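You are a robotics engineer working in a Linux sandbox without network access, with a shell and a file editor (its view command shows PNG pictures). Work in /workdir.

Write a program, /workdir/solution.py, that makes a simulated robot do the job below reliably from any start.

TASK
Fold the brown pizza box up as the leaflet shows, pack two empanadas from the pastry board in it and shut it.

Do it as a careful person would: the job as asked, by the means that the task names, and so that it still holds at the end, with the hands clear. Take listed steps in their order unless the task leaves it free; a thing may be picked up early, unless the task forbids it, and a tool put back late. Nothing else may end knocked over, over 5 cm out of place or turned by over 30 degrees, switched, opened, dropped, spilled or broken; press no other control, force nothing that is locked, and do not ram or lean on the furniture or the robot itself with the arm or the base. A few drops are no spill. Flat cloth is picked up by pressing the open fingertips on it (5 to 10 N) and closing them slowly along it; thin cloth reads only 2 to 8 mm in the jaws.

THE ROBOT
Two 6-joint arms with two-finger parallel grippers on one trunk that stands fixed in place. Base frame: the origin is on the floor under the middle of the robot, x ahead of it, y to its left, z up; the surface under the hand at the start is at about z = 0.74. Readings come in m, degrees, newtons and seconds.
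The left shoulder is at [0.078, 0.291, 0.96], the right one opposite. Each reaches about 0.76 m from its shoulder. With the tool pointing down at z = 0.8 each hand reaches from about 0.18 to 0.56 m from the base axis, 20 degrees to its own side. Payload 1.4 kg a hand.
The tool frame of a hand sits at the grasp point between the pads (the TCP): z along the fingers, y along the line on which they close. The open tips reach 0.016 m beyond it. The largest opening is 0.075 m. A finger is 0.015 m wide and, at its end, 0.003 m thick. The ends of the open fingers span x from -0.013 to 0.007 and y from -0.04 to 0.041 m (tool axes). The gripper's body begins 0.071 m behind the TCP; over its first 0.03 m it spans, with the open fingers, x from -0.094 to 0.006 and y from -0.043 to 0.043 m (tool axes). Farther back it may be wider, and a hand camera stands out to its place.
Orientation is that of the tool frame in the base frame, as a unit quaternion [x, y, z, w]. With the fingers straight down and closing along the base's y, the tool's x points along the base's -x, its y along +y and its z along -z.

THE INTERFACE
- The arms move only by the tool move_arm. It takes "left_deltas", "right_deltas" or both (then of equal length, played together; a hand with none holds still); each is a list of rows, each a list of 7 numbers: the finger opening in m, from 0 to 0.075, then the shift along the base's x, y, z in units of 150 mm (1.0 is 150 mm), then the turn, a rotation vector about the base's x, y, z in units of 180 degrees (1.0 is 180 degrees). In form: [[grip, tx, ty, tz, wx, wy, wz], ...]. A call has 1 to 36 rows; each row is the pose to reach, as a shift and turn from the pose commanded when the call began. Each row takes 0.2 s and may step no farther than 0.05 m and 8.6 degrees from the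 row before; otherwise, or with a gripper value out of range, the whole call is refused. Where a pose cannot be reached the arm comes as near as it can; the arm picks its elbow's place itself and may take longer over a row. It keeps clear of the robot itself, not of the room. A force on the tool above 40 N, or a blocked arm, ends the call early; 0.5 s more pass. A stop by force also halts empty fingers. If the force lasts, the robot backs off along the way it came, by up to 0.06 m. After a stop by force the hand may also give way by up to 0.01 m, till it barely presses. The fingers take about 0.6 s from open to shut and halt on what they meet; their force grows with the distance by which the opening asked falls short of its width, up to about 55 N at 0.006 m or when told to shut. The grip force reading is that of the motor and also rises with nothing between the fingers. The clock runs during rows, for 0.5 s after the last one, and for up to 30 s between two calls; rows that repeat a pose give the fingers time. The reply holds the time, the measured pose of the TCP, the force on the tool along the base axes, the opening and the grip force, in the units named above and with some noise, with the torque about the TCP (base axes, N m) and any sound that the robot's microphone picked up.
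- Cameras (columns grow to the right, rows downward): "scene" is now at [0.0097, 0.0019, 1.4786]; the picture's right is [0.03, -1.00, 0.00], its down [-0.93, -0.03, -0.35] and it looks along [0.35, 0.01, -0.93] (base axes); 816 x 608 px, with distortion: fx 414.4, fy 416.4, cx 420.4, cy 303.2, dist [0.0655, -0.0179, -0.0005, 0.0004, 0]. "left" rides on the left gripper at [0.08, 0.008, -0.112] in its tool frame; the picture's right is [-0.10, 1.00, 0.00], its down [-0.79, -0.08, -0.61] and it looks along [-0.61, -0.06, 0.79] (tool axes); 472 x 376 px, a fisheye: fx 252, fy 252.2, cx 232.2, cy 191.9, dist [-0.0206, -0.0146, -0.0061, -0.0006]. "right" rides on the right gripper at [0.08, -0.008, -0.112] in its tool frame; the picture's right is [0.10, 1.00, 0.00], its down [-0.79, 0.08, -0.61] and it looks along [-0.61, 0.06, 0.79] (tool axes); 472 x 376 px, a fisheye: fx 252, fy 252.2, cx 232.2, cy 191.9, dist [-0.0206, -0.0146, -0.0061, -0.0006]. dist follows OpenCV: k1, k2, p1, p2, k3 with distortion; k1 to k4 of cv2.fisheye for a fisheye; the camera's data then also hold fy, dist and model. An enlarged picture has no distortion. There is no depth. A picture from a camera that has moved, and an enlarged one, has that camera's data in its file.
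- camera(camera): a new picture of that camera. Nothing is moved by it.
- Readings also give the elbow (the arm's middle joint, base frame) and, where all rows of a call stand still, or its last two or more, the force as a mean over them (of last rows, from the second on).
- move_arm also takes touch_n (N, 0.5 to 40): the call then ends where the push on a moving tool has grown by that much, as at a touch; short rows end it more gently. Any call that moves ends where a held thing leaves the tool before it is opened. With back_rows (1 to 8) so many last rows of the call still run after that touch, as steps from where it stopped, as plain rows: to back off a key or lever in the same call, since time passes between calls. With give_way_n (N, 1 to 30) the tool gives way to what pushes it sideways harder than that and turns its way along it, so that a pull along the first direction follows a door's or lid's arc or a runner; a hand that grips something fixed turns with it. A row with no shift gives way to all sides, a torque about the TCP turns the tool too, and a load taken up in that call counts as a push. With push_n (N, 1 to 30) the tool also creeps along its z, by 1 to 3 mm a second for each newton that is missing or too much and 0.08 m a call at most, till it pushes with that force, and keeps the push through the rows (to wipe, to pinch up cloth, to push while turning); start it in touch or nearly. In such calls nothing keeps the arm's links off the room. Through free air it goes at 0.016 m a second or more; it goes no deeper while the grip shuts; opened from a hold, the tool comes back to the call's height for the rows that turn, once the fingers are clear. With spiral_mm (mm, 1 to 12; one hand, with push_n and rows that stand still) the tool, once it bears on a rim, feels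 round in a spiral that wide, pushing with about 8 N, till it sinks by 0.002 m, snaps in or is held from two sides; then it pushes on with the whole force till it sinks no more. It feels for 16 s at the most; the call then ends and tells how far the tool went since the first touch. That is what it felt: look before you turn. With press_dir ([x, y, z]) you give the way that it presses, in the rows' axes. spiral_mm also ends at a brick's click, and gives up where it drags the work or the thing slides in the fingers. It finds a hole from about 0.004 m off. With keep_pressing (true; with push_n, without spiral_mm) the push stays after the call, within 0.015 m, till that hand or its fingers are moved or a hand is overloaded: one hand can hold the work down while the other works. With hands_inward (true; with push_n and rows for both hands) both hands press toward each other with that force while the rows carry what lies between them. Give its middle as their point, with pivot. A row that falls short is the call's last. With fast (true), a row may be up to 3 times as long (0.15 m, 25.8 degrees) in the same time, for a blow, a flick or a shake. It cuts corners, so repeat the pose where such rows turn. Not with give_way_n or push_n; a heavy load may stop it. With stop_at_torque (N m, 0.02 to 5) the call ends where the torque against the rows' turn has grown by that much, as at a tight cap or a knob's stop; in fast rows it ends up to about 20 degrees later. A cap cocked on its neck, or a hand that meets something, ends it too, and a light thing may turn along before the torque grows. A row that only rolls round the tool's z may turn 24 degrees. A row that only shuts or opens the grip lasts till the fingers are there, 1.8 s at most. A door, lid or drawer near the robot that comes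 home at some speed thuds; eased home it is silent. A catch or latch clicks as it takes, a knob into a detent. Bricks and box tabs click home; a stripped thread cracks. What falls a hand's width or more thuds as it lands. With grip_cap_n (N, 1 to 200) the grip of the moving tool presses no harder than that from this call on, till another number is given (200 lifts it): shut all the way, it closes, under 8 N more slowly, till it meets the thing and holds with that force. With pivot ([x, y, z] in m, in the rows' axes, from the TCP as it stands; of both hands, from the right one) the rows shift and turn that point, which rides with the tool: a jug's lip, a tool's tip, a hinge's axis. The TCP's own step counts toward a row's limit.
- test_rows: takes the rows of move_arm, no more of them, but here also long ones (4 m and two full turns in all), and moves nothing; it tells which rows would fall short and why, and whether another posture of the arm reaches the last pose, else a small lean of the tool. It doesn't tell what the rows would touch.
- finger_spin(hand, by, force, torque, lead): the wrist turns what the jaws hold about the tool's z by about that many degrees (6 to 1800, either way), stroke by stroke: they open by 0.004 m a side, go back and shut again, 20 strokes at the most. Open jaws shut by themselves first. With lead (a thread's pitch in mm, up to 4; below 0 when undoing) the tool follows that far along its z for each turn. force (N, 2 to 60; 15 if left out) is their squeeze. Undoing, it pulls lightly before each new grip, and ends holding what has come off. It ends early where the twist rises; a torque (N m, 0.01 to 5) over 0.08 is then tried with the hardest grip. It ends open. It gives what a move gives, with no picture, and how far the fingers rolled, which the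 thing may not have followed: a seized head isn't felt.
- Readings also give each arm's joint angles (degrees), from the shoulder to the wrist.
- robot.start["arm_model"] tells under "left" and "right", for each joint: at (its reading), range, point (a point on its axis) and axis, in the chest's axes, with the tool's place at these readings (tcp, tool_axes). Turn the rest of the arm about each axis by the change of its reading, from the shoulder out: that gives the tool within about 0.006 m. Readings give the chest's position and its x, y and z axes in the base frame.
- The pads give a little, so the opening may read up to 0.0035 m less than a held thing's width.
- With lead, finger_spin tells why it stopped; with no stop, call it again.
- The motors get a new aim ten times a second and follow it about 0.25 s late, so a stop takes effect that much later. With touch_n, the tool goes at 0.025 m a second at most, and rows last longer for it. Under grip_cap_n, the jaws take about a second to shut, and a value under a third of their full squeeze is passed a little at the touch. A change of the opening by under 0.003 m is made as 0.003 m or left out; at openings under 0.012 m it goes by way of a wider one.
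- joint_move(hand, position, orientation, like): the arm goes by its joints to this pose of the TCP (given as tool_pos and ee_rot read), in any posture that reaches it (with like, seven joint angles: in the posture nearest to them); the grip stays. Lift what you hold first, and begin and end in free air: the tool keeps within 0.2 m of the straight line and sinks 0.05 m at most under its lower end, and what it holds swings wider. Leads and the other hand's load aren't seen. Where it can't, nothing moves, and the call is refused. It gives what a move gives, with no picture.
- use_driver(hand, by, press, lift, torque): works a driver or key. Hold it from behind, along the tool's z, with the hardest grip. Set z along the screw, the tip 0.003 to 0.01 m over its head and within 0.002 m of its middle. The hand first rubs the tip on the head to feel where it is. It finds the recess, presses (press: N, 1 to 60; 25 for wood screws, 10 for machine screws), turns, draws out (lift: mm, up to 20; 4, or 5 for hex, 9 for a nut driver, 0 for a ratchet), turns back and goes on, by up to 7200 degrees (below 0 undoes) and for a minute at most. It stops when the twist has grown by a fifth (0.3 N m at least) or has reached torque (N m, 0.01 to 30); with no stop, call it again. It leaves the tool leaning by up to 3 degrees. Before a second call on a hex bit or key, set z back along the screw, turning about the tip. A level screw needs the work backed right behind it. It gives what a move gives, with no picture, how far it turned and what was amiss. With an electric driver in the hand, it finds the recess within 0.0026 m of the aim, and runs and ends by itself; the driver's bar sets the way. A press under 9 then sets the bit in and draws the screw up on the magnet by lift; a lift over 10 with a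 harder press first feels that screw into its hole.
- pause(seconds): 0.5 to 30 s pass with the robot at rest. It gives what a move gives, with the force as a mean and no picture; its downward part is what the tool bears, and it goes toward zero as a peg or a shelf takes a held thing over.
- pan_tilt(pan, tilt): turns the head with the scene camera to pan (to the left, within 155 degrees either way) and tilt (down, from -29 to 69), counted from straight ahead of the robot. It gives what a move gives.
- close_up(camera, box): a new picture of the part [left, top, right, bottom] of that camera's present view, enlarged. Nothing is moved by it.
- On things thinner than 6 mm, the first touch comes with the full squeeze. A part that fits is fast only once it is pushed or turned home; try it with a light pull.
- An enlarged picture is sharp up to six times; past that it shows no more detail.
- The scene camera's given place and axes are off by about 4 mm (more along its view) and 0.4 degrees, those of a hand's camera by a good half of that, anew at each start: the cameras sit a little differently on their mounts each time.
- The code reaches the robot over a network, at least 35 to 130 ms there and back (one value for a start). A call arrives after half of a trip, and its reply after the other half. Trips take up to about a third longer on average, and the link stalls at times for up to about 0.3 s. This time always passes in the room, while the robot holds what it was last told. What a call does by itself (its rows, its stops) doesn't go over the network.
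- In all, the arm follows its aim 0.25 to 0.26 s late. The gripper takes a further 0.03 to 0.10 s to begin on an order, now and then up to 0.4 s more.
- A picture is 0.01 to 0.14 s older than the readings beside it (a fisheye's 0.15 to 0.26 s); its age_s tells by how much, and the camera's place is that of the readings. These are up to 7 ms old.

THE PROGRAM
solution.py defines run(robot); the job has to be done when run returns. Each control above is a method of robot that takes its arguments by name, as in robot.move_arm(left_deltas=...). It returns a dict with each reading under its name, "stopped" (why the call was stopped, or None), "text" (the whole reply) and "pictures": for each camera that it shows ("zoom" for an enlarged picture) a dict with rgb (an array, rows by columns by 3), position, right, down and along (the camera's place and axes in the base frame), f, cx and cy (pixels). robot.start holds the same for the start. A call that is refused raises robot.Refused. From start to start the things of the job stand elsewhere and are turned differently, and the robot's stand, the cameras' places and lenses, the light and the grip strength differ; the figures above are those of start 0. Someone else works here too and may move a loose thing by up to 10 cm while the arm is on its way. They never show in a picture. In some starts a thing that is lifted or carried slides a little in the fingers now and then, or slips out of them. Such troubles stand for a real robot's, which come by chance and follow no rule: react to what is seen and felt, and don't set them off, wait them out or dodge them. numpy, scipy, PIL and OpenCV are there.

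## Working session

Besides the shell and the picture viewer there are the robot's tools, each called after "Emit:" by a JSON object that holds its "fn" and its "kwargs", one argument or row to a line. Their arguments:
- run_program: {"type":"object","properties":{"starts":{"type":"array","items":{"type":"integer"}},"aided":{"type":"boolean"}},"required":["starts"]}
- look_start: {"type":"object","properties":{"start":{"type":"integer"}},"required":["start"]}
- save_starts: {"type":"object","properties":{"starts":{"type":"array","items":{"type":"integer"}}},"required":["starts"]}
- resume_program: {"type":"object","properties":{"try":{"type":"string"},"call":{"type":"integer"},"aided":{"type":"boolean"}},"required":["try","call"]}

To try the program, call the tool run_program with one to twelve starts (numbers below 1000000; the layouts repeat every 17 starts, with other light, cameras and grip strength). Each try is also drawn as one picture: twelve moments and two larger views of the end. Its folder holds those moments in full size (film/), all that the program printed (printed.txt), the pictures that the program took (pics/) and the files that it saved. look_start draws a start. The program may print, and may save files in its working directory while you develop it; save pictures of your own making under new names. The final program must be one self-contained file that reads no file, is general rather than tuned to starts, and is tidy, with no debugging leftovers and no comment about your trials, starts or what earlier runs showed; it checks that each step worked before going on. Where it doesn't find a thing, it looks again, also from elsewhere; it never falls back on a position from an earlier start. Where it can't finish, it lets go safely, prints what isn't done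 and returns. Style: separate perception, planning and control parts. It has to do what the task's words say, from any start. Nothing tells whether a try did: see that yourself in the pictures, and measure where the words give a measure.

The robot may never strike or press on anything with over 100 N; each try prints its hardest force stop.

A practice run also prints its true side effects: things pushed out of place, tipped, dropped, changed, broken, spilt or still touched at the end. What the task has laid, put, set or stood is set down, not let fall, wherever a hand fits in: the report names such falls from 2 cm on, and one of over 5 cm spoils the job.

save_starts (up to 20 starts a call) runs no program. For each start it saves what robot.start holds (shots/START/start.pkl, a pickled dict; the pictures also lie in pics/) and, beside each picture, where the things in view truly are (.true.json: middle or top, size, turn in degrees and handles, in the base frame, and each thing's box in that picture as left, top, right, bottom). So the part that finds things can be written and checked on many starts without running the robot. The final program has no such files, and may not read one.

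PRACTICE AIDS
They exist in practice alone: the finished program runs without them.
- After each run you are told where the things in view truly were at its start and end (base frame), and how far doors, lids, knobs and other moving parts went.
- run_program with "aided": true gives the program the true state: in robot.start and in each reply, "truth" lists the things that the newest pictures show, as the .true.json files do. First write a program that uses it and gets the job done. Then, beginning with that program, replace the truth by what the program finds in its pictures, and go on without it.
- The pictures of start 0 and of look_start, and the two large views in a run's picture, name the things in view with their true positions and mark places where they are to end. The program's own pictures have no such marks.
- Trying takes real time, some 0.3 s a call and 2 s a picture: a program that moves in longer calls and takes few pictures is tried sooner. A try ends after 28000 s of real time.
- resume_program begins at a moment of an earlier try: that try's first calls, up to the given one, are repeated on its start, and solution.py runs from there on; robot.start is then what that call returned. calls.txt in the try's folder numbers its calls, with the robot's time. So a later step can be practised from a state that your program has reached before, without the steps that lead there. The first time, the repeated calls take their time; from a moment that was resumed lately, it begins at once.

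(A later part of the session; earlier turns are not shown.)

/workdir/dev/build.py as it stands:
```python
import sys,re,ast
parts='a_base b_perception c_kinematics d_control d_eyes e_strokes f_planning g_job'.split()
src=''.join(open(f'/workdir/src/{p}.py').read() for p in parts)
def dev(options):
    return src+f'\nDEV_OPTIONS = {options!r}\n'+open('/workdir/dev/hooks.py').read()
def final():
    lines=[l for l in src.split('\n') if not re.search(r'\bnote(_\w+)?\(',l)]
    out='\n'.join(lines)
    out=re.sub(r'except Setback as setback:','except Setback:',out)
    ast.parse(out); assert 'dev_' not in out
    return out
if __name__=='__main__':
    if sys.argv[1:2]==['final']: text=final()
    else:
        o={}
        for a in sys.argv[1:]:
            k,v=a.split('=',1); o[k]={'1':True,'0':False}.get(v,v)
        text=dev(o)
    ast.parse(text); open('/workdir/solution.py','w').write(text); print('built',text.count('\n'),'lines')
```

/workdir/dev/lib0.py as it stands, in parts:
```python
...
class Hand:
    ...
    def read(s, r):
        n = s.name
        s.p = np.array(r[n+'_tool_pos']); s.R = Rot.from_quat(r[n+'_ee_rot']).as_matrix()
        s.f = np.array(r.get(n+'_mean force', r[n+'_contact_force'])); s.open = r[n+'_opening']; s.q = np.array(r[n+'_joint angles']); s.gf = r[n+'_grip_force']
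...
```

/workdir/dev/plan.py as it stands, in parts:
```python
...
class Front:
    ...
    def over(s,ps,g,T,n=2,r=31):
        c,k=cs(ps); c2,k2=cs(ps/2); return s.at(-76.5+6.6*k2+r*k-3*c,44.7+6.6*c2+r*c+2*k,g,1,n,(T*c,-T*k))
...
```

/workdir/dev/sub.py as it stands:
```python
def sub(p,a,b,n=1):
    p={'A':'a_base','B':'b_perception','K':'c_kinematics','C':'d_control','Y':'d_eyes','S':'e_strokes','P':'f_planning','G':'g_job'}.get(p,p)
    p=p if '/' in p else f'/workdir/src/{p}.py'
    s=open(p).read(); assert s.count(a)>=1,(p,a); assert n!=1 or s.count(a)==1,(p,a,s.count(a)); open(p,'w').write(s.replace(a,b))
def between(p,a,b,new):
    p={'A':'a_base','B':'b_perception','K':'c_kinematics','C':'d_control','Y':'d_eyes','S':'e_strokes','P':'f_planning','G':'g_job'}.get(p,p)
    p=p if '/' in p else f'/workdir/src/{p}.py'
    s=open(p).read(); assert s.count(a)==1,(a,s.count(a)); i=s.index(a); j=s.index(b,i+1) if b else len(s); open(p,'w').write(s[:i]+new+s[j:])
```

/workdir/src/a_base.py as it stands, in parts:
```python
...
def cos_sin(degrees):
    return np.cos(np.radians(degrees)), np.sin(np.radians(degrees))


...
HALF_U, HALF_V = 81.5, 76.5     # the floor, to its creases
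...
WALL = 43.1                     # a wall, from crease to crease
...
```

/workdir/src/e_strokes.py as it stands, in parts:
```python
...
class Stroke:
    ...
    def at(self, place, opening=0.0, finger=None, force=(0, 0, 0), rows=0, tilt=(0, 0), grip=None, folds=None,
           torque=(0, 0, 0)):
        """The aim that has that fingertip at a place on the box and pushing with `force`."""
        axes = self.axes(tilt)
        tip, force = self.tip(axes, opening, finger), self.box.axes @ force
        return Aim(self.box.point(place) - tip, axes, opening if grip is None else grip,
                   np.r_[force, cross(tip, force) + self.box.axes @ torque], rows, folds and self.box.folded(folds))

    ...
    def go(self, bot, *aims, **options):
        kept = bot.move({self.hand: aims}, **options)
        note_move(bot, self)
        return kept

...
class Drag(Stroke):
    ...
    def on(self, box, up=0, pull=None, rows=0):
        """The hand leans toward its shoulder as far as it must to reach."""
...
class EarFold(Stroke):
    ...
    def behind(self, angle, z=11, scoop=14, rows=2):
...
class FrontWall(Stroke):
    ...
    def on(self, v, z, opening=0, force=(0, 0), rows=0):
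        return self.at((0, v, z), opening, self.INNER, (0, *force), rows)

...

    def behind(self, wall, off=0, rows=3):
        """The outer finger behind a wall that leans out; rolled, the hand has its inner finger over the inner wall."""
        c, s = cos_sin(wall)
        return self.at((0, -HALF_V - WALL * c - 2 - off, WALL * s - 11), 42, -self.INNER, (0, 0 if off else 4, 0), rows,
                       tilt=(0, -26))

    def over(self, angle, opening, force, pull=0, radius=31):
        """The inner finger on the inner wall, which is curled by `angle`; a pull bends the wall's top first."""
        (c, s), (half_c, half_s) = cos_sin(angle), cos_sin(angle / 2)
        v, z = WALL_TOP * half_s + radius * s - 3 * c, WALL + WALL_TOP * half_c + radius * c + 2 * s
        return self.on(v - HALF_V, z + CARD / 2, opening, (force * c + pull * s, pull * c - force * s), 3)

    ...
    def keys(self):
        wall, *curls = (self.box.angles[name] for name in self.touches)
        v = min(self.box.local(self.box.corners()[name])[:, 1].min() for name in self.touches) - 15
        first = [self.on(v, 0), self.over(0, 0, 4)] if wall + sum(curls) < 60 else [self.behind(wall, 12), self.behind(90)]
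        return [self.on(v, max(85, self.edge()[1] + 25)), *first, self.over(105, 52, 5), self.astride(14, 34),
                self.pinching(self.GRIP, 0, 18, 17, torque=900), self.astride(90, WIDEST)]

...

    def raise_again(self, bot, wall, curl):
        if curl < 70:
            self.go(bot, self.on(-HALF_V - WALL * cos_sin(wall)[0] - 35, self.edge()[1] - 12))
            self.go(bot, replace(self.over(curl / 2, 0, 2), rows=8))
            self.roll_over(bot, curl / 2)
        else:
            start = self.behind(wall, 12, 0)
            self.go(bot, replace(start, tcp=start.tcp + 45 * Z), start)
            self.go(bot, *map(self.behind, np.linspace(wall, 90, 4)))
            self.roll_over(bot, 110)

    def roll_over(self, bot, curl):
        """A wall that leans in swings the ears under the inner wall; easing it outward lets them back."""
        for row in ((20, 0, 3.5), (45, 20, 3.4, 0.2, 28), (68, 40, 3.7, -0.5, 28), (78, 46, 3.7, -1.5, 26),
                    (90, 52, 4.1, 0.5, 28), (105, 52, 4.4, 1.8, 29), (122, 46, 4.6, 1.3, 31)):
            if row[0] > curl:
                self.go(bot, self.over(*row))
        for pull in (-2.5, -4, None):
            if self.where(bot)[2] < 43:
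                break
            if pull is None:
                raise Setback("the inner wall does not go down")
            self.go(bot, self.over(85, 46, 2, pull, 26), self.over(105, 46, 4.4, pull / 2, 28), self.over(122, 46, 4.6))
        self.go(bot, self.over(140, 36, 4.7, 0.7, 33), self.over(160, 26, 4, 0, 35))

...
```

```bash
cd /workdir; cut -c1-160 runs/092_start51/log.txt | sed 's/FrontWall r tip/FW/' | head -48
```

```text
781 1145s STEP fold the front wall over and click its tabs in box [328.6 197.7  28.4] FBE=88 FFE=88 FS=90 W=51 IW=57 NBE=88 NFE=88 NS=90 WT=54 TRUE FBE=72 FFE=8
786 1149s GLANCE LEFT [326.4 198.8  28.5] W:46/52! WT:53/35! IW:61/71! err[-2.6  6.8  0.5]
786 1149s strokes (FrontWall(right, 180, [-25.   0.]), Hold(left, 135, [15. 25.]))
789 1153s GLANCE LEFT [324.6 198.5  28.2]  err[-4.4  6.5  0.2]
791 1155s    Hold l tip [ 4.  95.6  2. ] goal [ 0 95  3] F [  0   0 -22] R26 o0 FBE=77 |330,192,28
794 1160s GLANCE RIGHT [326.9 199.8  28. ]  err[-3.1  7.8  0. ]
796 1162s    FW [  -0.3 -100.2   34.8] goal [   0 -101   29] F [0 0 0] R4 o42 roll-24 FFE=89 IW=80 WT=39 |330,192,28
798 1166s    FW [ -2.5 -61.1  39.9] goal [  0 -60  41] F [0 4 0] R14 o43 roll-24 FBE=78 FFE=90 W=91 IW=71 WT=35 |330,192,28
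800 1168s    FW [-21.4 -84.5   6.6] goal [  0 -66  33] F [ 0 -1 -5] R13 o46 roll3 FFE=88 W=52 |330,192,28
802 1170s STOP stopped in row 6 (right hand): the held thing left the tool; the commanded pose is now the measured one
804 1172s    FW [-21.9 -91.2   7.3] goal [-22 -90   7] F [0 0 0] R3 o25 roll4 W=59 IW=46 NFE=85 NS=85 WT=26 |330,192,28
806 1175s    FW [-20.7 -86.2  13.4] goal [  0 -73  16] F [ 0 -2  1] R14 o15 roll2 W=69 IW=26 NS=80 WT=20 |330,192,28
808 1177s    FW [-19.2 -77.2  19.4] goal [  0 -73  16] F [ 0 -2  1] R15 o2 roll0 FFE=90 W=90 IW=3 NFE=90 WT=1 |330,192,28
808 1177s SETBACK fold the front wall over and click its tabs in the wall is not between the fingers
812 1182s PIN left [-0.1  1.9 -4.1]
817 1190s PIN right [ 1.8 -1.4 -1. ]
819 1190s LOOK [336.4 206.6  31. ] W:60/? WT:70/? IW:89/? err[ 7.4 -5.4  0. ]
820 1190s empanadas [(([ 366.5, -175. ]), (754.0), 224), (([ 294., -118.]), (754.0), 236)] TRUE [(([ 296., -126.,  769.]), 59), (([ 372., -180.,  769.]), 47)]
820 1190s STEP fold the front wall over and click its tabs in box [336.4 206.6  31. ] FBE=88 FFE=88 FS=90 W=60 IW=89 NBE=88 NFE=88 NS=90 WT=70 TRUE FBE=78 FFE=8
823 1194s GLANCE LEFT [332.8 209.9  30.4] W:56/52 WT:18/14 IW:30/25 err[ 3.8 -2.1 -0.6]
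823 1194s strokes (FrontWall(right, 180, [-25.   0.]), Hold(left, 180, [15. 10.]))
826 1199s GLANCE LEFT [325.1 219.1  31.1]  err[-3.9  7.1  0.1]
828 1202s    Hold l tip [ 1.9 95.1  3.5] goal [ 0 95  3] F [  0   0 -22] R25 o0 FFE=88 W=52 |329,212,31
831 1206s GLANCE RIGHT [325.8 210.6  30.2]  err[-3.2 -1.4 -0.8]
833 1208s    FW [  -0.3 -134.6   74.7] goal [   0 -135   73] F [0 0 0] R12 o0 roll-0 IW=25 WT=14 |329,212,31
835 1210s    FW [ -2.4 -55.1  77.3] goal [  0 -66  80] F [ 0  2 -1] R15 o0 roll-2 W=56 IW=41 WT=19 |329,212,31
837 1211s    FW [ -5.5 -55.8  62.5] goal [  0 -66  72] F [ 0  3 -2] R4 o20 roll-1 W=52 IW=37 |329,212,31
839 1212s    FW [-12.7 -65.5  43.8] goal [  0 -68  62] F [ 0  1 -4] R4 o40 roll-0 W=45 IW=34 WT=18 |329,212,31
841 1214s    FW [-15.2 -77.2  36.3] goal [  0 -71  57] F [ 0 -1 -4] R3 o46 roll1 W=38 IW=28 WT=15 |329,212,31
843 1215s    FW [-16.4 -74.8  28.8] goal [  0 -70  51] F [ 0  1 -4] R4 o50 roll0 IW=26 WT=14 |329,212,31
845 1216s    FW [-16.4 -70.6  22.2] goal [  0 -68  43] F [ 0  1 -5] R4 o50 roll1 W=34 |329,212,31
847 1217s    FW [-16.  -75.9  11.6] goal [  0 -66  33] F [ 0 -1 -5] R4 o46 roll2 W=16 |329,212,31
849 1219s    FW [-12.3 -85.2   3.6] goal [  0 -68  14] F [ 0 -4 -1] R6 o26 roll3 W=3 NFE=83 |329,212,31
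851 1221s    FW [ -1.1 -83.2  14.1] goal [  0 -73  16] F [ 0 -2  1] R12 o0 roll2 W=19 NFE=77 |329,212,31
851 1221s SETBACK fold the front wall over and click its tabs in the wall is not between the fingers
860 1234s LOOK [332.2 213.8  31.3] W:13/? WT:4/? IW:56/? err[3.2 1.8 0.3]
861 1234s empanadas [(([ 367., -175.]), (754.0), 224), (([ 296.5, -115.5]), (754.0), 246)] TRUE [(([ 296., -126.,  769.]), 59), (([ 372., -180.,  769.]), 47)]
861 1234s STEP fold the front wall over and click its tabs in box [332.2 213.8  31.3] FBE=88 FFE=88 FS=90 W=13 IW=56 NBE=88 NFE=88 NS=90 WT=4 TRUE FBE=78 FFE=88
864 1238s GLANCE LEFT [327.6 217.4  30.7] W:20/19 WT:2/14! IW:46/26! err[-1.4  5.4 -0.3]
867 1242s LOOK [330.1 215.7  30.9]  err[ 1.1  3.7 -0.1]
868 1242s empanadas [(([ 367., -175.]), (754.0), 224), (([ 293., -118.]), (754.0), 236)] TRUE [(([ 296., -126.,  769.]), 59), (([ 372., -180.,  769.]), 47)]
868 1242s relocation (Tow(left, 90, [-0.5  0. ]),) [370. 150.  15.] spare 1 serves 4 of 11
871 1248s GLANCE LEFT [326.1 215.5  31. ]  err[-2.9  3.5  0. ]
873 1249s    Tow l tip [-81.4  -1.4  24. ] goal [-82   0  24] F [0 0 0] R5 o30  |329,212,31
875 1253s    Tow l tip [-81.1  -0.3  22.3] goal [-82   0  24] F [0 0 0] R3 o3 W=18 NFE=78 NS=89 |327,213,32
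877 1255s    Tow l tip [-73.1 -53.2  23. ] goal [-75 -56  24] F [0 0 0] R7 o3  |372,152,16
879 1258s    Tow l tip [-73.7 -54.2  83.6] goal [-75 -56  85] F [0 0 0] R5 o30 W=19 |372,152,16
882 1261s LOOK [370.5 157.7  15.2]  err[-1.5  5.7 -0.8]
```

```bash
cd /workdir && cat > /tmp/e5.py <<'EOF'
exec(open('/workdir/dev/sub.py').read())
between('S','''    def behind(self, wall, off=0, rows=3):''','''    def over(self, angle, opening''','''    def behind(self, wall, push, opening=0, roll=0, up=0, off=0, rows=3):
        """The outer finger behind the top of a wall that leans out."""
        c, s = cos_sin(wall)
        return self.at((0, -HALF_V - WALL * c - 2 - off, WALL * s + up), opening, -self.INNER, (0, push, 0), rows, (0, roll))

''')
sub('S','''        first = [self.on(v, 0), self.over(0, 0, 4)] if wall + sum(curls) < 60 else [self.behind(wall, 12), self.behind(90)]
''','''        first = ([self.on(v, 0), self.over(0, 0, 4)] if wall + sum(curls) < 60
                 else [self.behind(angle, 4, 40, -26, -11) for angle in (wall, 90)])
''')
between('S','''    def raise_again(self, bot, wall, curl):''','''    def roll_over(self, bot, curl):''','''    def raise_again(self, bot, wall, curl):
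        """An inner wall that is well curled gives no hold: one finger raises the wall, then the other comes down."""
        hand = (40, -26, -11) if curl > 70 else (0, 0, 0)
        start = self.behind(wall, 0, *hand, off=12 + max(0, 42 * cos_sin(wall + curl)[0]), rows=0)
        self.go(bot, replace(start, tcp=start.tcp + 45 * Z), start)
        if curl > 70:
            self.go(bot, *(self.behind(angle, 4, *hand) for angle in np.linspace(wall, 90, 4)))
            self.go(bot, self.behind(90, 3.5, 31, -12, -13, rows=5), self.behind(90, 2, 30, 0, -19, rows=5))
            self.roll_over(bot, 125)
        else:
            self.go(bot, *(self.behind(angle, 3, up=(angle - wall) / 6) for angle in np.linspace(wall, 90, 4)))
            self.go(bot, self.over(curl + 10, 0, 3, 1, 12), self.over(curl + 25, 10, 3.4, 0.8, 22))
            self.roll_over(bot, curl + 30)

''')
EOF
python3 /tmp/e5.py; python3 dev/build.py truth=0 stop=wing resume=/workdir/runs/091_start51/ck_781.pkl "do=job.steps[0].tries=1"
```

```text
built 2883 lines
```

Emit:
{"fn": "resume_program", "kwargs": {
  "try": "091_start51",
  "call": 781,
  "aided": true
}}

```text
start 51: the program ran to its end; ended at 1235 s after 86 calls; force stops 0; side effects: none; picture: runs/093_start51/film.png
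truly, at the start (base frame, m): brown pizza box middle [0.261, 0.141, 0.741], turned -39.0 degrees; empanada middle [0.296, -0.126, 0.769], turned -121.0 degrees; brown pizza box inside top [0.262, 0.142, 0.743], turned -39.0 degrees; empanada middle [0.372, -0.18, 0.769], turned -133.0 degrees; pastry board middle [0.334, -0.153, 0.747], turned -126.0 degrees; brown pizza box back wall middle [0.323, 0.217, 0.741], turned to -0.0 degrees (shut 90.0, open 0.0); brown pizza box right back ear middle [0.403, 0.152, 0.741], turned to 0.0 degrees (shut 90.0, open 0.0); brown pizza box lid middle [0.381, 0.29, 0.741], turned to 0.0 degrees (shut 90.0, open 0.0); rusty sieve middle [0.42, -0.33, 0.786], turned -90.0 degrees; brown pizza box right lid wing middle [0.456, 0.233, 0.741], turned to 0.0 degrees (shut 90.0, open 0.0); brown pizza box right side middle [0.342, 0.076, 0.741], turned to 0.0 degrees (shut 90.0, open 0.0); brown pizza box left back ear middle [0.242, 0.281, 0.741], turned to 0.0 degrees (shut 90.0, open 0.0); brown pizza box left lid wing middle [0.31, 0.35, 0.741], turned to 0.0 degrees (shut 90.0, open 0.0); brown pizza box left side middle [0.181, 0.205, 0.741], turned to 0.0 degrees (shut 90.0, open 0.0); brown pizza box right front ear middle [0.279, -0.002, 0.741], turned to -0.0 degrees (shut 90.0, open 0.0); brown pizza box lid flap middle [0.437, 0.359, 0.741], turned to 0.0 degrees (shut 90.0, open 0.0)
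truly, at the end (base frame, m): brown pizza box middle [0.33, 0.19, 0.742], turned 27.0 degrees; empanada middle [0.296, -0.126, 0.769], turned -121.0 degrees; brown pizza box inside top [0.329, 0.191, 0.743], turned 27.0 degrees; empanada middle [0.372, -0.18, 0.769], turned -133.0 degrees; new sieve middle [0.31, -0.41, 0.786], turned -90.0 degrees; ring nut middle [0.21, -0.44, 0.75], turned 180.0 degrees; brown pizza box lid flap middle [0.2, 0.438, 0.742], turned to 0.2 degrees (shut 90.0, open 0.0); brown pizza box right lid wing middle [0.323, 0.405, 0.742], turned to 0.1 degrees (shut 90.0, open 0.0); brown pizza box lid middle [0.241, 0.36, 0.742], turned to 0.0 degrees (shut 90.0, open 0.0); rusty sieve middle [0.42, -0.33, 0.786], turned -90.0 degrees; brown pizza box right back ear middle [0.346, 0.285, 0.764], turned to 81.9 degrees (shut 90.0, open 0.0); brown pizza box left lid wing middle [0.157, 0.319, 0.742], turned to 0.1 degrees (shut 90.0, open 0.0); brown pizza box back wall middle [0.284, 0.277, 0.742], turned to -0.0 degrees (shut 90.0, open 0.0); brown pizza box left back ear middle [0.244, 0.229, 0.763], turned to 87.7 degrees (shut 90.0, open 0.0); brown pizza box right side middle [0.402, 0.228, 0.763], turned to 88.5 degrees (shut 90.0, open 0.0); brown pizza box left side middle [0.257, 0.152, 0.763], turned to 89.3 degrees (shut 90.0, open 0.0)
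truly, parts that move: brown pizza box back wall turns from 90 (shut) to 0 (open) degrees: -0 at the start, -0 to 4.7 on the way, -0 at the end; brown pizza box right back ear turns from 90 (shut) to 0 (open) degrees: 0 at the start, 0 to 81.9 on the way, 81.9 at the end; brown pizza box lid turns from 90 (shut) to 0 (open) degrees: 0 at the start, -0.4 to 0.1 on the way, 0 at the end; brown pizza box right lid wing turns from 90 (shut) to 0 (open) degrees: 0 at the start, 0 to 0.1 on the way, 0.1 at the end; brown pizza box right side turns from 90 (shut) to 0 (open) degrees: 0 at the start, 0 to 89.1 on the way, 88.5 at the end; brown pizza box left back ear turns from 90 (shut) to 0 (open) degrees: 0 at the start, 0 to 87.8 on the way, 87.7 at the end; brown pizza box left lid wing turns from 90 (shut) to 0 (open) degrees: 0 at the start, 0 to 0.1 on the way, 0.1 at the end; brown pizza box left side turns from 90 (shut) to 0 (open) degrees: 0 at the start, 0 to 89.8 on the way, 89.3 at the end
gave up could not fold the front wall over and click its tabs in
```

```bash
cd /workdir; cut -c1-160 runs/093_start51/log.txt | sed 's/FrontWall r tip/FW/' | sed -n 7,48p
```

```text
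796 1162s    FW [ -0.1 -99.2  35.1] goal [   0 -101   30] F [0 0 0] R5 o40 roll-25 FFE=88 W=51 IW=80 WT=39 |330,192,28
798 1166s    FW [ -3.4 -60.7  40.9] goal [  0 -61  41] F [0 4 0] R14 o41 roll-24 FBE=78 FFE=90 W=91 IW=71 WT=35 |330,192,28
800 1168s    FW [ -1.2 -63.2  28.3] goal [  0 -63  24] F [0 2 0] R14 o29 roll-0 IW=92 WT=42 |330,192,28
802 1170s    FW [ -2.7 -79.4   6.9] goal [  0 -68  14] F [ 0 -4 -1] R5 o27 roll1 FS=88 IW=120 WT=56 |330,192,28
804 1172s    FW [ -2.6 -74.3   9.7] goal [  0 -73  16] F [ 0 -2  1] R8 o9 roll0 BW=2 IW=120 WT=60 |330,191,28 tilt2.0
806 1173s    FW [ -0.8 -74.4  16. ] goal [  0 -74  17] F [ 0 -2 -3] R12 o9 roll5 BW=4 IW=119 WT=61 |330,191,28 tilt4.0
808 1175s    FW [ -1.9 -75.    9.4] goal [  0 -75  17] F [  0  -2 -12] R15 o11 roll7 IW=117 WT=63 |330,191,28
810 1177s    FW [ -1.9 -76.1  10.6] goal [  0 -76  18] F [  0  -2 -18] R20 o14 roll11 IW=114 WT=66 |330,191,28
812 1178s    FW [ -2.3 -77.1  10.5] goal [  0 -77  19] F [  0  -2 -18] R21 o16 roll14 IW=113 WT=67 |330,191,28
814 1180s    FW [ -2.6 -76.6   9.1] goal [  0 -77  19] F [ 0 -2 -6] R11 o16 roll14  |330,191,28
816 1182s    FW [ -2.1 -74.3  18.5] goal [  0 -76  18] F [ 0 -2 -3] R8 o11 roll9 BW=5 FBE=79 IW=119 WT=61 |330,192,28 tilt5.0
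818 1189s    FW [ -3.4 -65.5  17. ] goal [  0 -73  16] F [0 0 0] R13 o35 roll-2 FFE=89 W=85 IW=94 WT=47 |330,191,28
820 1190s    FW [ -3.  -67.8  26.3] goal [  0 -73  27] F [0 0 0] R8 o24 roll-1 BW=3 FS=89 W=87 IW=106 WT=48 |330,191,28 tilt3.0
822 1192s    FW [ -2.4 -71.8  28.7] goal [  0 -73  27] F [ 0 -2  0] R3 o11 roll-1 BW=4 FFE=90 W=90 IW=121 WT=54 |330,191,28 tilt4.0
824 1194s    FW [ -2.3 -74.9  18.7] goal [  0 -73  18] F [  0  -2 -10] R16 o9 roll-0 WT=59 |330,191,28
826 1196s    FW [ -1.8 -75.9  19.1] goal [  0 -73  18] F [  0  -2 -17] R23 o9 roll0 IW=119 WT=60 |330,191,28
828 1197s    FW [ -0.3 -76.5   9.3] goal [  0 -73  18] F [  0  -2 -23] R25 o9 roll0 IW=118 WT=62 |330,191,28
830 1199s    FW [ -3.9 -80.1   2.5] goal [  0 -73   9] F [0 0 0] R5 o30 roll0 IW=115 WT=60 |330,191,28
832 1201s    FW [ -1.4 -75.    9.2] goal [  0 -73  16] F [ 0 -2  1] R8 o9 roll1 BW=3 IW=120 |329,190,27 tilt3.0
834 1202s    FW [  0.6 -75.4  13.6] goal [  0 -74  17] F [ 0 -2 -3] R11 o9 roll5 BW=4 |329,190,27 tilt4.0
836 1204s    FW [ -0.7 -76.3   6.9] goal [  0 -75  17] F [  0  -2 -12] R14 o11 roll7 IW=119 WT=60 |330,190,27
838 1206s    FW [ -1.5 -77.5   8.3] goal [  0 -76  18] F [  0  -2 -18] R20 o13 roll11  |330,190,27
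840 1208s    FW [ -1.8 -77.9   9.5] goal [  0 -77  19] F [  0  -2 -18] R21 o15 roll14  |330,190,27
842 1209s    FW [ -1.6 -78.    8.7] goal [  0 -77  19] F [ 0 -2 -6] R14 o16 roll14  |330,190,27 tilt1.0
844 1211s    FW [ -1.3 -76.3  15.1] goal [  0 -76  18] F [ 0 -2 -3] R13 o12 roll10 BW=3 |329,190,27 tilt3.0
846 1213s    FW [ -2.7 -66.8  16.6] goal [  0 -73  16] F [0 0 0] R10 o34 roll-1 FFE=89 W=85 IW=95 WT=47 |330,190,27
848 1215s    FW [ -2.  -68.   26.2] goal [  0 -73  27] F [0 0 0] R5 o24 roll-1 BW=4 W=88 IW=108 |329,190,27 tilt4.0
850 1217s    FW [ -1.9 -72.7  26.1] goal [  0 -73  27] F [ 0 -2  0] R3 o10 roll-0 FFE=90 W=91 IW=122 WT=54 |329,190,27 tilt4.0
852 1218s    FW [ -2.1 -75.8  15.1] goal [  0 -73  18] F [  0  -2 -10] R14 o9 roll0 IW=120 WT=60 |330,190,27
854 1220s    FW [ -1.4 -76.6   6.5] goal [  0 -73  18] F [  0  -2 -17] R18 o9 roll0 IW=119 WT=61 |330,190,27
856 1221s    FW [ -1.1 -77.3   8. ] goal [  0 -73  18] F [  0  -2 -23] R25 o9 roll1  |330,190,27
858 1223s    FW [ -5.3 -82.4   2.3] goal [  0 -73   8] F [0 0 0] R6 o30 roll1 IW=118 |330,190,27
860 1226s    FW [ -0.2 -74.1  91.5] goal [  0 -73  90] F [0 0 0] R4 o44 roll-1 FBE=82 FFE=88 W=52 IW=71 NFE=89 WT=35 |330,190,27
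867 1235s LOOK [328.1 196.4  27.5] W:50/? WT:56/? IW:52/? err[-1.9  6.4  0.5]
867 1235s GAVE UP could not fold the front wall over and click its tabs in
867 1235s END TRUE FBE=82 FFE=88 FS=88 W=52 IW=71 NBE=88 NFE=89 NS=89 WT=35 |330,190,27
```

```bash
cd /workdir && sed -n '/def level_top/,/def drag_down/p' src_084/e_strokes.py; sed -n '/def pinching/,/def under_edge/p' src_084/e_strokes.py | head -5; for s in 52 59; do awk '/strokes \(FrontWall/{f=1} /STEP bend/{f=0} f' runs/084_start$s/log.txt | grep "FrontWall r\|click" | tail -n +12 | sed 's/FrontWall r tip//; s/  */ /g; s/[A-Z]*[ES]=[0-9]* //g' | cut -d' ' -f3- | cut -c1-100; echo; done
```

```text
    def level_top(self, bot):
        self.go(bot, self.astride(62, 30, 5), self.on(-72, 60, rows=5), cap=NO_CAP)
        bot.settle(self.hand, 2)
        self.go(bot, *(self.on(-72, 47, 0, (0, -force), 4) for force in (4, 10, 15)))
        self.go(bot, self.on(-72, 48, rows=3), self.on(-72, 85))


class RaiseLid(Stroke):
    """Takes the lid by a wing and swings it up and back again, which creases the back wall."""

    def __init__(self, *stance, side):
        super().__init__(*stance)
        self.sign, self.touches = SIDES[side], (side + " wing",)

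    def on_wing(self, angle, opening, rows=0, pull=0, up=22):
        c, s = cos_sin(angle)
        force = np.array([0, pull * c - 0.7 * s, pull * s + 0.7 * c]) * (pull > 0)
        return self.at((self.sign * LID_U, HALF_V + 146 * c - up * s, 146 * s + up * c - 6.5), opening,
                       force=force, rows=rows, folds={"back wall": min(angle, 90)} if angle else None)

    def keys(self):
        return [self.on_wing(0, 36, up=88), self.on_wing(0, 36, up=20),
                *(self.on_wing(angle, 10) for angle in (30, 54, 75, 96)), self.on_wing(54, 36, up=70)]

    def run(self, bot):
        self.go(bot, self.on_wing(0, 36, up=20))
        held = self.go(bot, self.on_wing(0, SHUT, 8), cap=7)
        for angles in ((6, 14, 24, 34), (46, 58, 70), (80, 90, 96)):
            held = held and self.go(bot, *(self.on_wing(angle, SHUT, 2, 1) for angle in angles))
        if held:
            self.go(bot, *(self.on_wing(angle, SHUT, 2, pull) for angle, pull in ((88, 1), (76, 0.5), (64, 0), (54, 0))))
        aim = bot.arms[self.hand].aim
        self.go(bot, Aim(aim.tcp, aim.axes, 36, rows=6), cap=NO_CAP)
        self.rise(bot, 80)


class Carrying(Stroke):
    """Holds an empanada by its long sides. The lean is toward the camera's side, and to the left of that."""

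    CARRY = 80

    def __init__(self, hand, box, camera, lean, cost, **details):
        super().__init__(hand, box, camera, turn(Z, camera)[:2, :2] @ lean, cost, **details)
        self.grasp = lean
        self.tips_up = 4.5 + 25 * abs(cos_sin(lean[1])[1])


class Place(Carrying):
    """Sets the empanada down along the box, at `spot`."""

    def over(self, up, opening, rows=0):
        return self.at((*self.spot, CARD + self.tips_up + up), opening, rows=rows)

    def hover(self):
        return self.over(self.CARRY - 7, SHUT)

    def keys(self):
        return [self.over(self.CARRY - 7, 56), self.over(0, 56)]

    def run(self, bot):
        if not self.go(bot, self.over(4, SHUT), speed=80):
            raise Setback("the empanada slipped")
        bot.settle(self.hand)
        opening = bot.arms[self.hand].opening + 9
        self.go(bot, self.over(-1, SHUT, 2), self.over(-1, opening, 4))
        self.go(bot, self.over(68, opening), speed=80, cap=NO_CAP)


class Fetch(Carrying):
    """Takes an empanada gently and carries it to where `place` begins; its bearing counts in the room."""

    at_food = True

    def around(self, up, opening, rows=0):
        axes = leaning(self.lean) @ turn(Z, self.camera - 180) @ DOWN
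        return Aim(np.r_[self.empanada.middle, self.empanada.foot + self.tips_up + up] - axes @ TIP, axes, opening,
                   rows=rows)

    def lifted(self):
        return self.around(self.box.origin[2] + self.CARRY - 4 - self.empanada.foot, SHUT)

    def keys(self):
        start, end = self.lifted(), self.place.hover()
        rotation = to_rotvec(end.axes @ start.axes.T)
        return [self.around(65, WIDEST), self.around(0, WIDEST),
                *(Aim(start.tcp + t * (end.tcp - start.tcp), from_rotvec(t * rotation) @ start.axes, 44)
                  for t in (0, 0.2, 0.4, 0.6, 0.8)), *self.place.keys()]

    def aim_at(self, empanada):
        self.empanada, self.camera = empanada, self.camera + wrap(2 * (empanada.yaw - self.camera)) / 2
        self.lean = turn(Z, self.camera)[:2, :2] @ self.grasp

    def holds(self, bot):
        arm = bot.arms[self.hand]
        return arm.aim.opening == SHUT and 28 < arm.opening < 62

    def run(self, bot):
        self.go(bot, self.around(36, WIDEST))
        bot.settle(self.hand)
        self.go(bot, self.around(0, WIDEST), speed=80)
        bot.settle(self.hand, 2)
        self.go(bot, self.around(0, SHUT, 12), cap=3)
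        if not self.holds(bot):
            self.let_go(bot)
            raise Setback("the empanada is not in the fingers")
        for aim, speed in ((self.lifted(), 80), (self.place.hover(), 120)):
            if not (self.go(bot, aim, speed=speed, cap=4) and self.holds(bot)):
                raise Setback("the empanada slipped")

    def put_back(self, bot):
        if self.go(bot, self.lifted(), self.around(1, SHUT), speed=100):
            self.let_go(bot)

    def let_go(self, bot):
        self.go(bot, self.around(0, WIDEST, 4), self.around(65, WIDEST))


class LidPush(Stroke):
    """The shut fingers lead the lid over by its edge, hold it ajar close to its crease, and press it home.

    Its `swing` is the lid's angle to the table: 0 flat open, 180 shut.
    """

    touches = ("lid", "flap")
    AJAR, NEAR, OVERLAP = 156, 55, 26

    def on(self, swing, along=None, force=(0, 0), rows=0, off=0, up=0):
        first = self.box.swing
        wall = np.interp(swing, (first, max(first + 20, 90)), (self.box.angles["back wall"], 90))
        lid, finger = np.array([cos_sin(swing), cos_sin(max(swing, 90 - self.lean[1]))])
        v, z = ((HALF_V, CARD / 2 + up) + WALL * np.array(cos_sin(wall)) + 3 * np.array(cos_sin(swing - 90))
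                + (along * lid if along else LID_LENGTH * lid - self.OVERLAP * finger)
                + off * np.array(cos_sin(max(swing - 90, 0))))
        return self.at((0, v, z), force=(0, *force), rows=rows, folds={"back wall": wall, "lid": swing - wall})

    def holding(self, swing, press, against=0, rows=3):
        return self.on(swing, self.NEAR, (-0.5 - against, -press), rows)

    def keys(self):
        first = self.box.swing
        return [self.on(first, off=30, up=45), self.on(first, off=22), self.on(max(first, 90), force=(-1, 0)),
                self.on(152, force=(-1, -2)), self.holding(self.AJAR, 3, 2), self.holding(180, 16, 2)]

    def run(self, bot, tuck):
        if self.box.swing < 168:
            self.lead_over(bot)
            tuck.push_in(bot, self, self.hold_ajar(bot))
        else:
            self.go(bot, self.holding(self.AJAR, 0, rows=0))
        self.go(bot, self.holding(178, 12, 1, 4), self.holding(180, 16, 2, 4), self.holding(180, 16, 2))
        self.go(bot, self.holding(180, 0, rows=4), self.holding(170, 0), self.on(170, self.NEAR, up=50))

    def lead_over(self, bot):
        first = self.box.swing
        self.go(bot, self.on(first, off=22))
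        self.go(bot, *(self.on(swing, force=(-0.9, -np.interp(swing, (90, 125), (0, 1.3))), rows=2 + (swing > 90))
                       for swing in np.arange(first, 130, 12)), self.on(max(first, 130), force=(-0.9, -1.3), rows=2))
        for press in (1.3, 3, 5):
            self.go(bot, self.on(150, force=(-0.9, -press), rows=7))
            if self.where(bot)[2] < 118:
                return
        raise Setback("a wing is caught on a side")

    def hold_ajar(self, bot):
        """Returns the press that holds the lid there."""
        press, height = 1.5, WALL + 1.5 * CARD + self.NEAR * cos_sin(self.AJAR)[1]
        self.go(bot, self.holding(self.AJAR, press, -1, 10))
        for _ in range(2):
            press = np.clip(press + 0.4 * (self.where(bot)[2] - height), -2, 5)
            self.go(bot, self.holding(self.AJAR, press))
        return press


class Tuck(Stroke):
    """The shut fingers stand before the box, so that it cannot slide; then they guide the lid's flap in."""

    touches = (*FrontWall.touches, "flap")

    def on(self, v, z, force=0, rows=0, back=0, up=0):
        return self.at((0, v, z), force=(0, force, up), rows=rows, tilt=(0, -back))

    def hover(self):
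        return self.on(-110, 85, back=15)

    def keys(self):
        return [*[self.on(-82, 32, back=15)] * 4, self.on(-58, 54, 4), self.on(-66, 50, 3)]

    def run(self, bot):
        self.go(bot, self.on(-98, 34, back=15), self.on(-82, 32, back=15))

    def push_in(self, bot, lid, press):
        def both(v, z, force, swing, press, up=0):
            bot.move({self.hand: [self.on(v + slid(), z, force, 4, up=up)],
                      lid.hand: [lid.holding(swing, press, 0.55 * force, 4)]})
            note_move(bot, self)
            note_move(bot, lid)

        def slid():
            return max(0, lid.where(bot)[1] - anchor)

        anchor = lid.where(bot)[1]
        edge = self.box.folded({"back wall": 90, "lid": lid.AJAR - 90}).corners()["flap"][2]
        top = max(self.box.local(edge)[2] - 20, 54)
        self.go(bot, self.on(-94, 40, back=15), self.on(-97, top))
        bot.settle(self.hand, 1)
        note_tuck(self)
        for v, share, force in ((-80, 0.1, 0.8), (-68, 0.6, 2), (-58, 1, 3)):
            both(v, top + share * (54 - top), force, lid.AJAR, press + share)
        while self.where(bot)[1] - slid() < -62 and force < 7:
            force += 1
            both(-58, 54, force, lid.AJAR, press + 1)
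        both(-60, 50, force, 165, 5)
        both(-63, 50, force, 172, 10, up=1)     # the flap would drag the fingers down into the box
        both(-65, 50, force, 175, 14, up=1.5)
        both(-68, 56, 1.5, 177, 16, up=1.5)
        self.go(bot, self.on(-76, 58, rows=4), self.on(-110, 70))
    def pinching(self, z, rows, press=0, roll=0, opening=10):
        """Rolled, the inner fingertip takes the inner wall's foot out to the slots and down."""
        return self.at((0, self.MIDDLE + 5, z), opening + 0.5 * roll, self.INNER, (0, -1.5, -press), rows, (0, roll), SHUT,
                       torque=(-180 * min(roll, 5), 0, 0))

[ -1.6 -70.3 33.9] goal [ 0 -66 33] F [ 0 -1 -5] R10 o48 IW=69 WT=55 |372,166,19
[ -1.5 -71.5 14.9] goal [ 0 -68 14] F [ 0 -4 -1] R7 o26 W=88 IW=94 WT=68 |372,166,19
[ -0.8 -73.6 12.2] goal [ 0 -73 14] F [ 0 -1 1] R9 o9 W=90 IW=112 |372,166,19
[ 0.3 -72.8 17.7] goal [ 0 -74 15] F [ 0 -1 -3] R11 o9 BW=2 IW=110 WT=70 |372,166,19 tilt2.0
[ -1.2 -72.1 12.9] goal [ 0 -75 15] F [ 0 -1 -12] R15 o12 IW=105 WT=75 |372,166,19
TEXT heard: click, click
[ -1.5 -72. 13.4] goal [ 0 -76 16] F [ 0 -1 -18] R21 o13 IW=101 WT=80 |372,166,19
[ 0.1 -74.4 11.6] goal [ 0 -73 14] F [ 0 -1 0] R12 o9 IW=102 WT=78 |372,166,19
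[ 0.6 -74.8 11. ] goal [ 0 -73 14] F [0 0 0] R12 o34 WT=77 |372,166,19
[ 1.6 -70.5 56.6] goal [ 0 -72 60] F [0 0 0] R7 o0 |372,166,19
[ -6.2 -72.2 48.2] goal [ 0 -72 47] F [ 0 0 -15] R20 o0 |372,166,19
[ -0.5 -72. 81.4] goal [ 0 -72 85] F [0 0 0] R5 o0 |372,166,19

[ 0.5 -65.8 31.9] goal [ 0 -66 33] F [ 0 -1 -5] R11 o46 IW=59 WT=64 |437,104,-14
[ 0.9 -70.9 14.1] goal [ 0 -68 14] F [ 0 -4 -1] R7 o26 W=88 IW=72 WT=90 |437,104,-14
[ 0.7 -72.5 14.1] goal [ 0 -73 14] F [ 0 -1 1] R9 o9 W=90 IW=109 WT=71 |437,104,-14
[ 0.5 -72.3 17.1] goal [ 0 -74 15] F [ 0 -1 -3] R10 o9 BW=1 W=91 IW=106 WT=75 |437,104,-14 tilt1.0
TEXT heard: click, click
[ 0.7 -73.1 15.2] goal [ 0 -75 15] F [ 0 -1 -12] R16 o12 IW=100 WT=80 |437,104,-14
[ 0.8 -73.3 15.4] goal [ 0 -76 16] F [ 0 -1 -18] R22 o14 IW=98 WT=82 |437,104,-14
[ 1.5 -73.2 13.6] goal [ 0 -73 14] F [ 0 -1 0] R11 o9 W=90 IW=99 |437,104,-14
[ 1.7 -72.8 11.9] goal [ 0 -73 14] F [0 0 0] R11 o34 IW=98 WT=81 |437,104,-14
[ 1.9 -71.8 57.4] goal [ 0 -72 60] F [0 0 0] R6 o0 |437,104,-14
[ -18.8 -104.3 3.2] goal [ 0 -72 47] F [ 0 0 -15] R10 o0 |437,104,-14
[ 1.3 -72.2 86.7] goal [ 0 -72 85] F [0 0 0] R3 o0 |437,104,-14
```

```bash
cd /workdir; ls; wc -l src/*; ls runs | tail -20
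```

```text
dev
pics
runs
shots
solution.py
src
src_081
src_084
src_091
start0
   199 src/a_base.py
   454 src/b_perception.py
   147 src/c_kinematics.py
   298 src/d_control.py
   126 src/d_eyes.py
   805 src/e_strokes.py
   186 src/f_planning.py
   486 src/g_job.py
  2701 total
083_start50
084_start51
084_start52
084_start53
084_start54
084_start55
084_start56
084_start57
084_start58
084_start59
084_start60
085_start56
086_start57
087_start57
088_start57
089_start53
090_start60
091_start51
092_start51
093_start51
```

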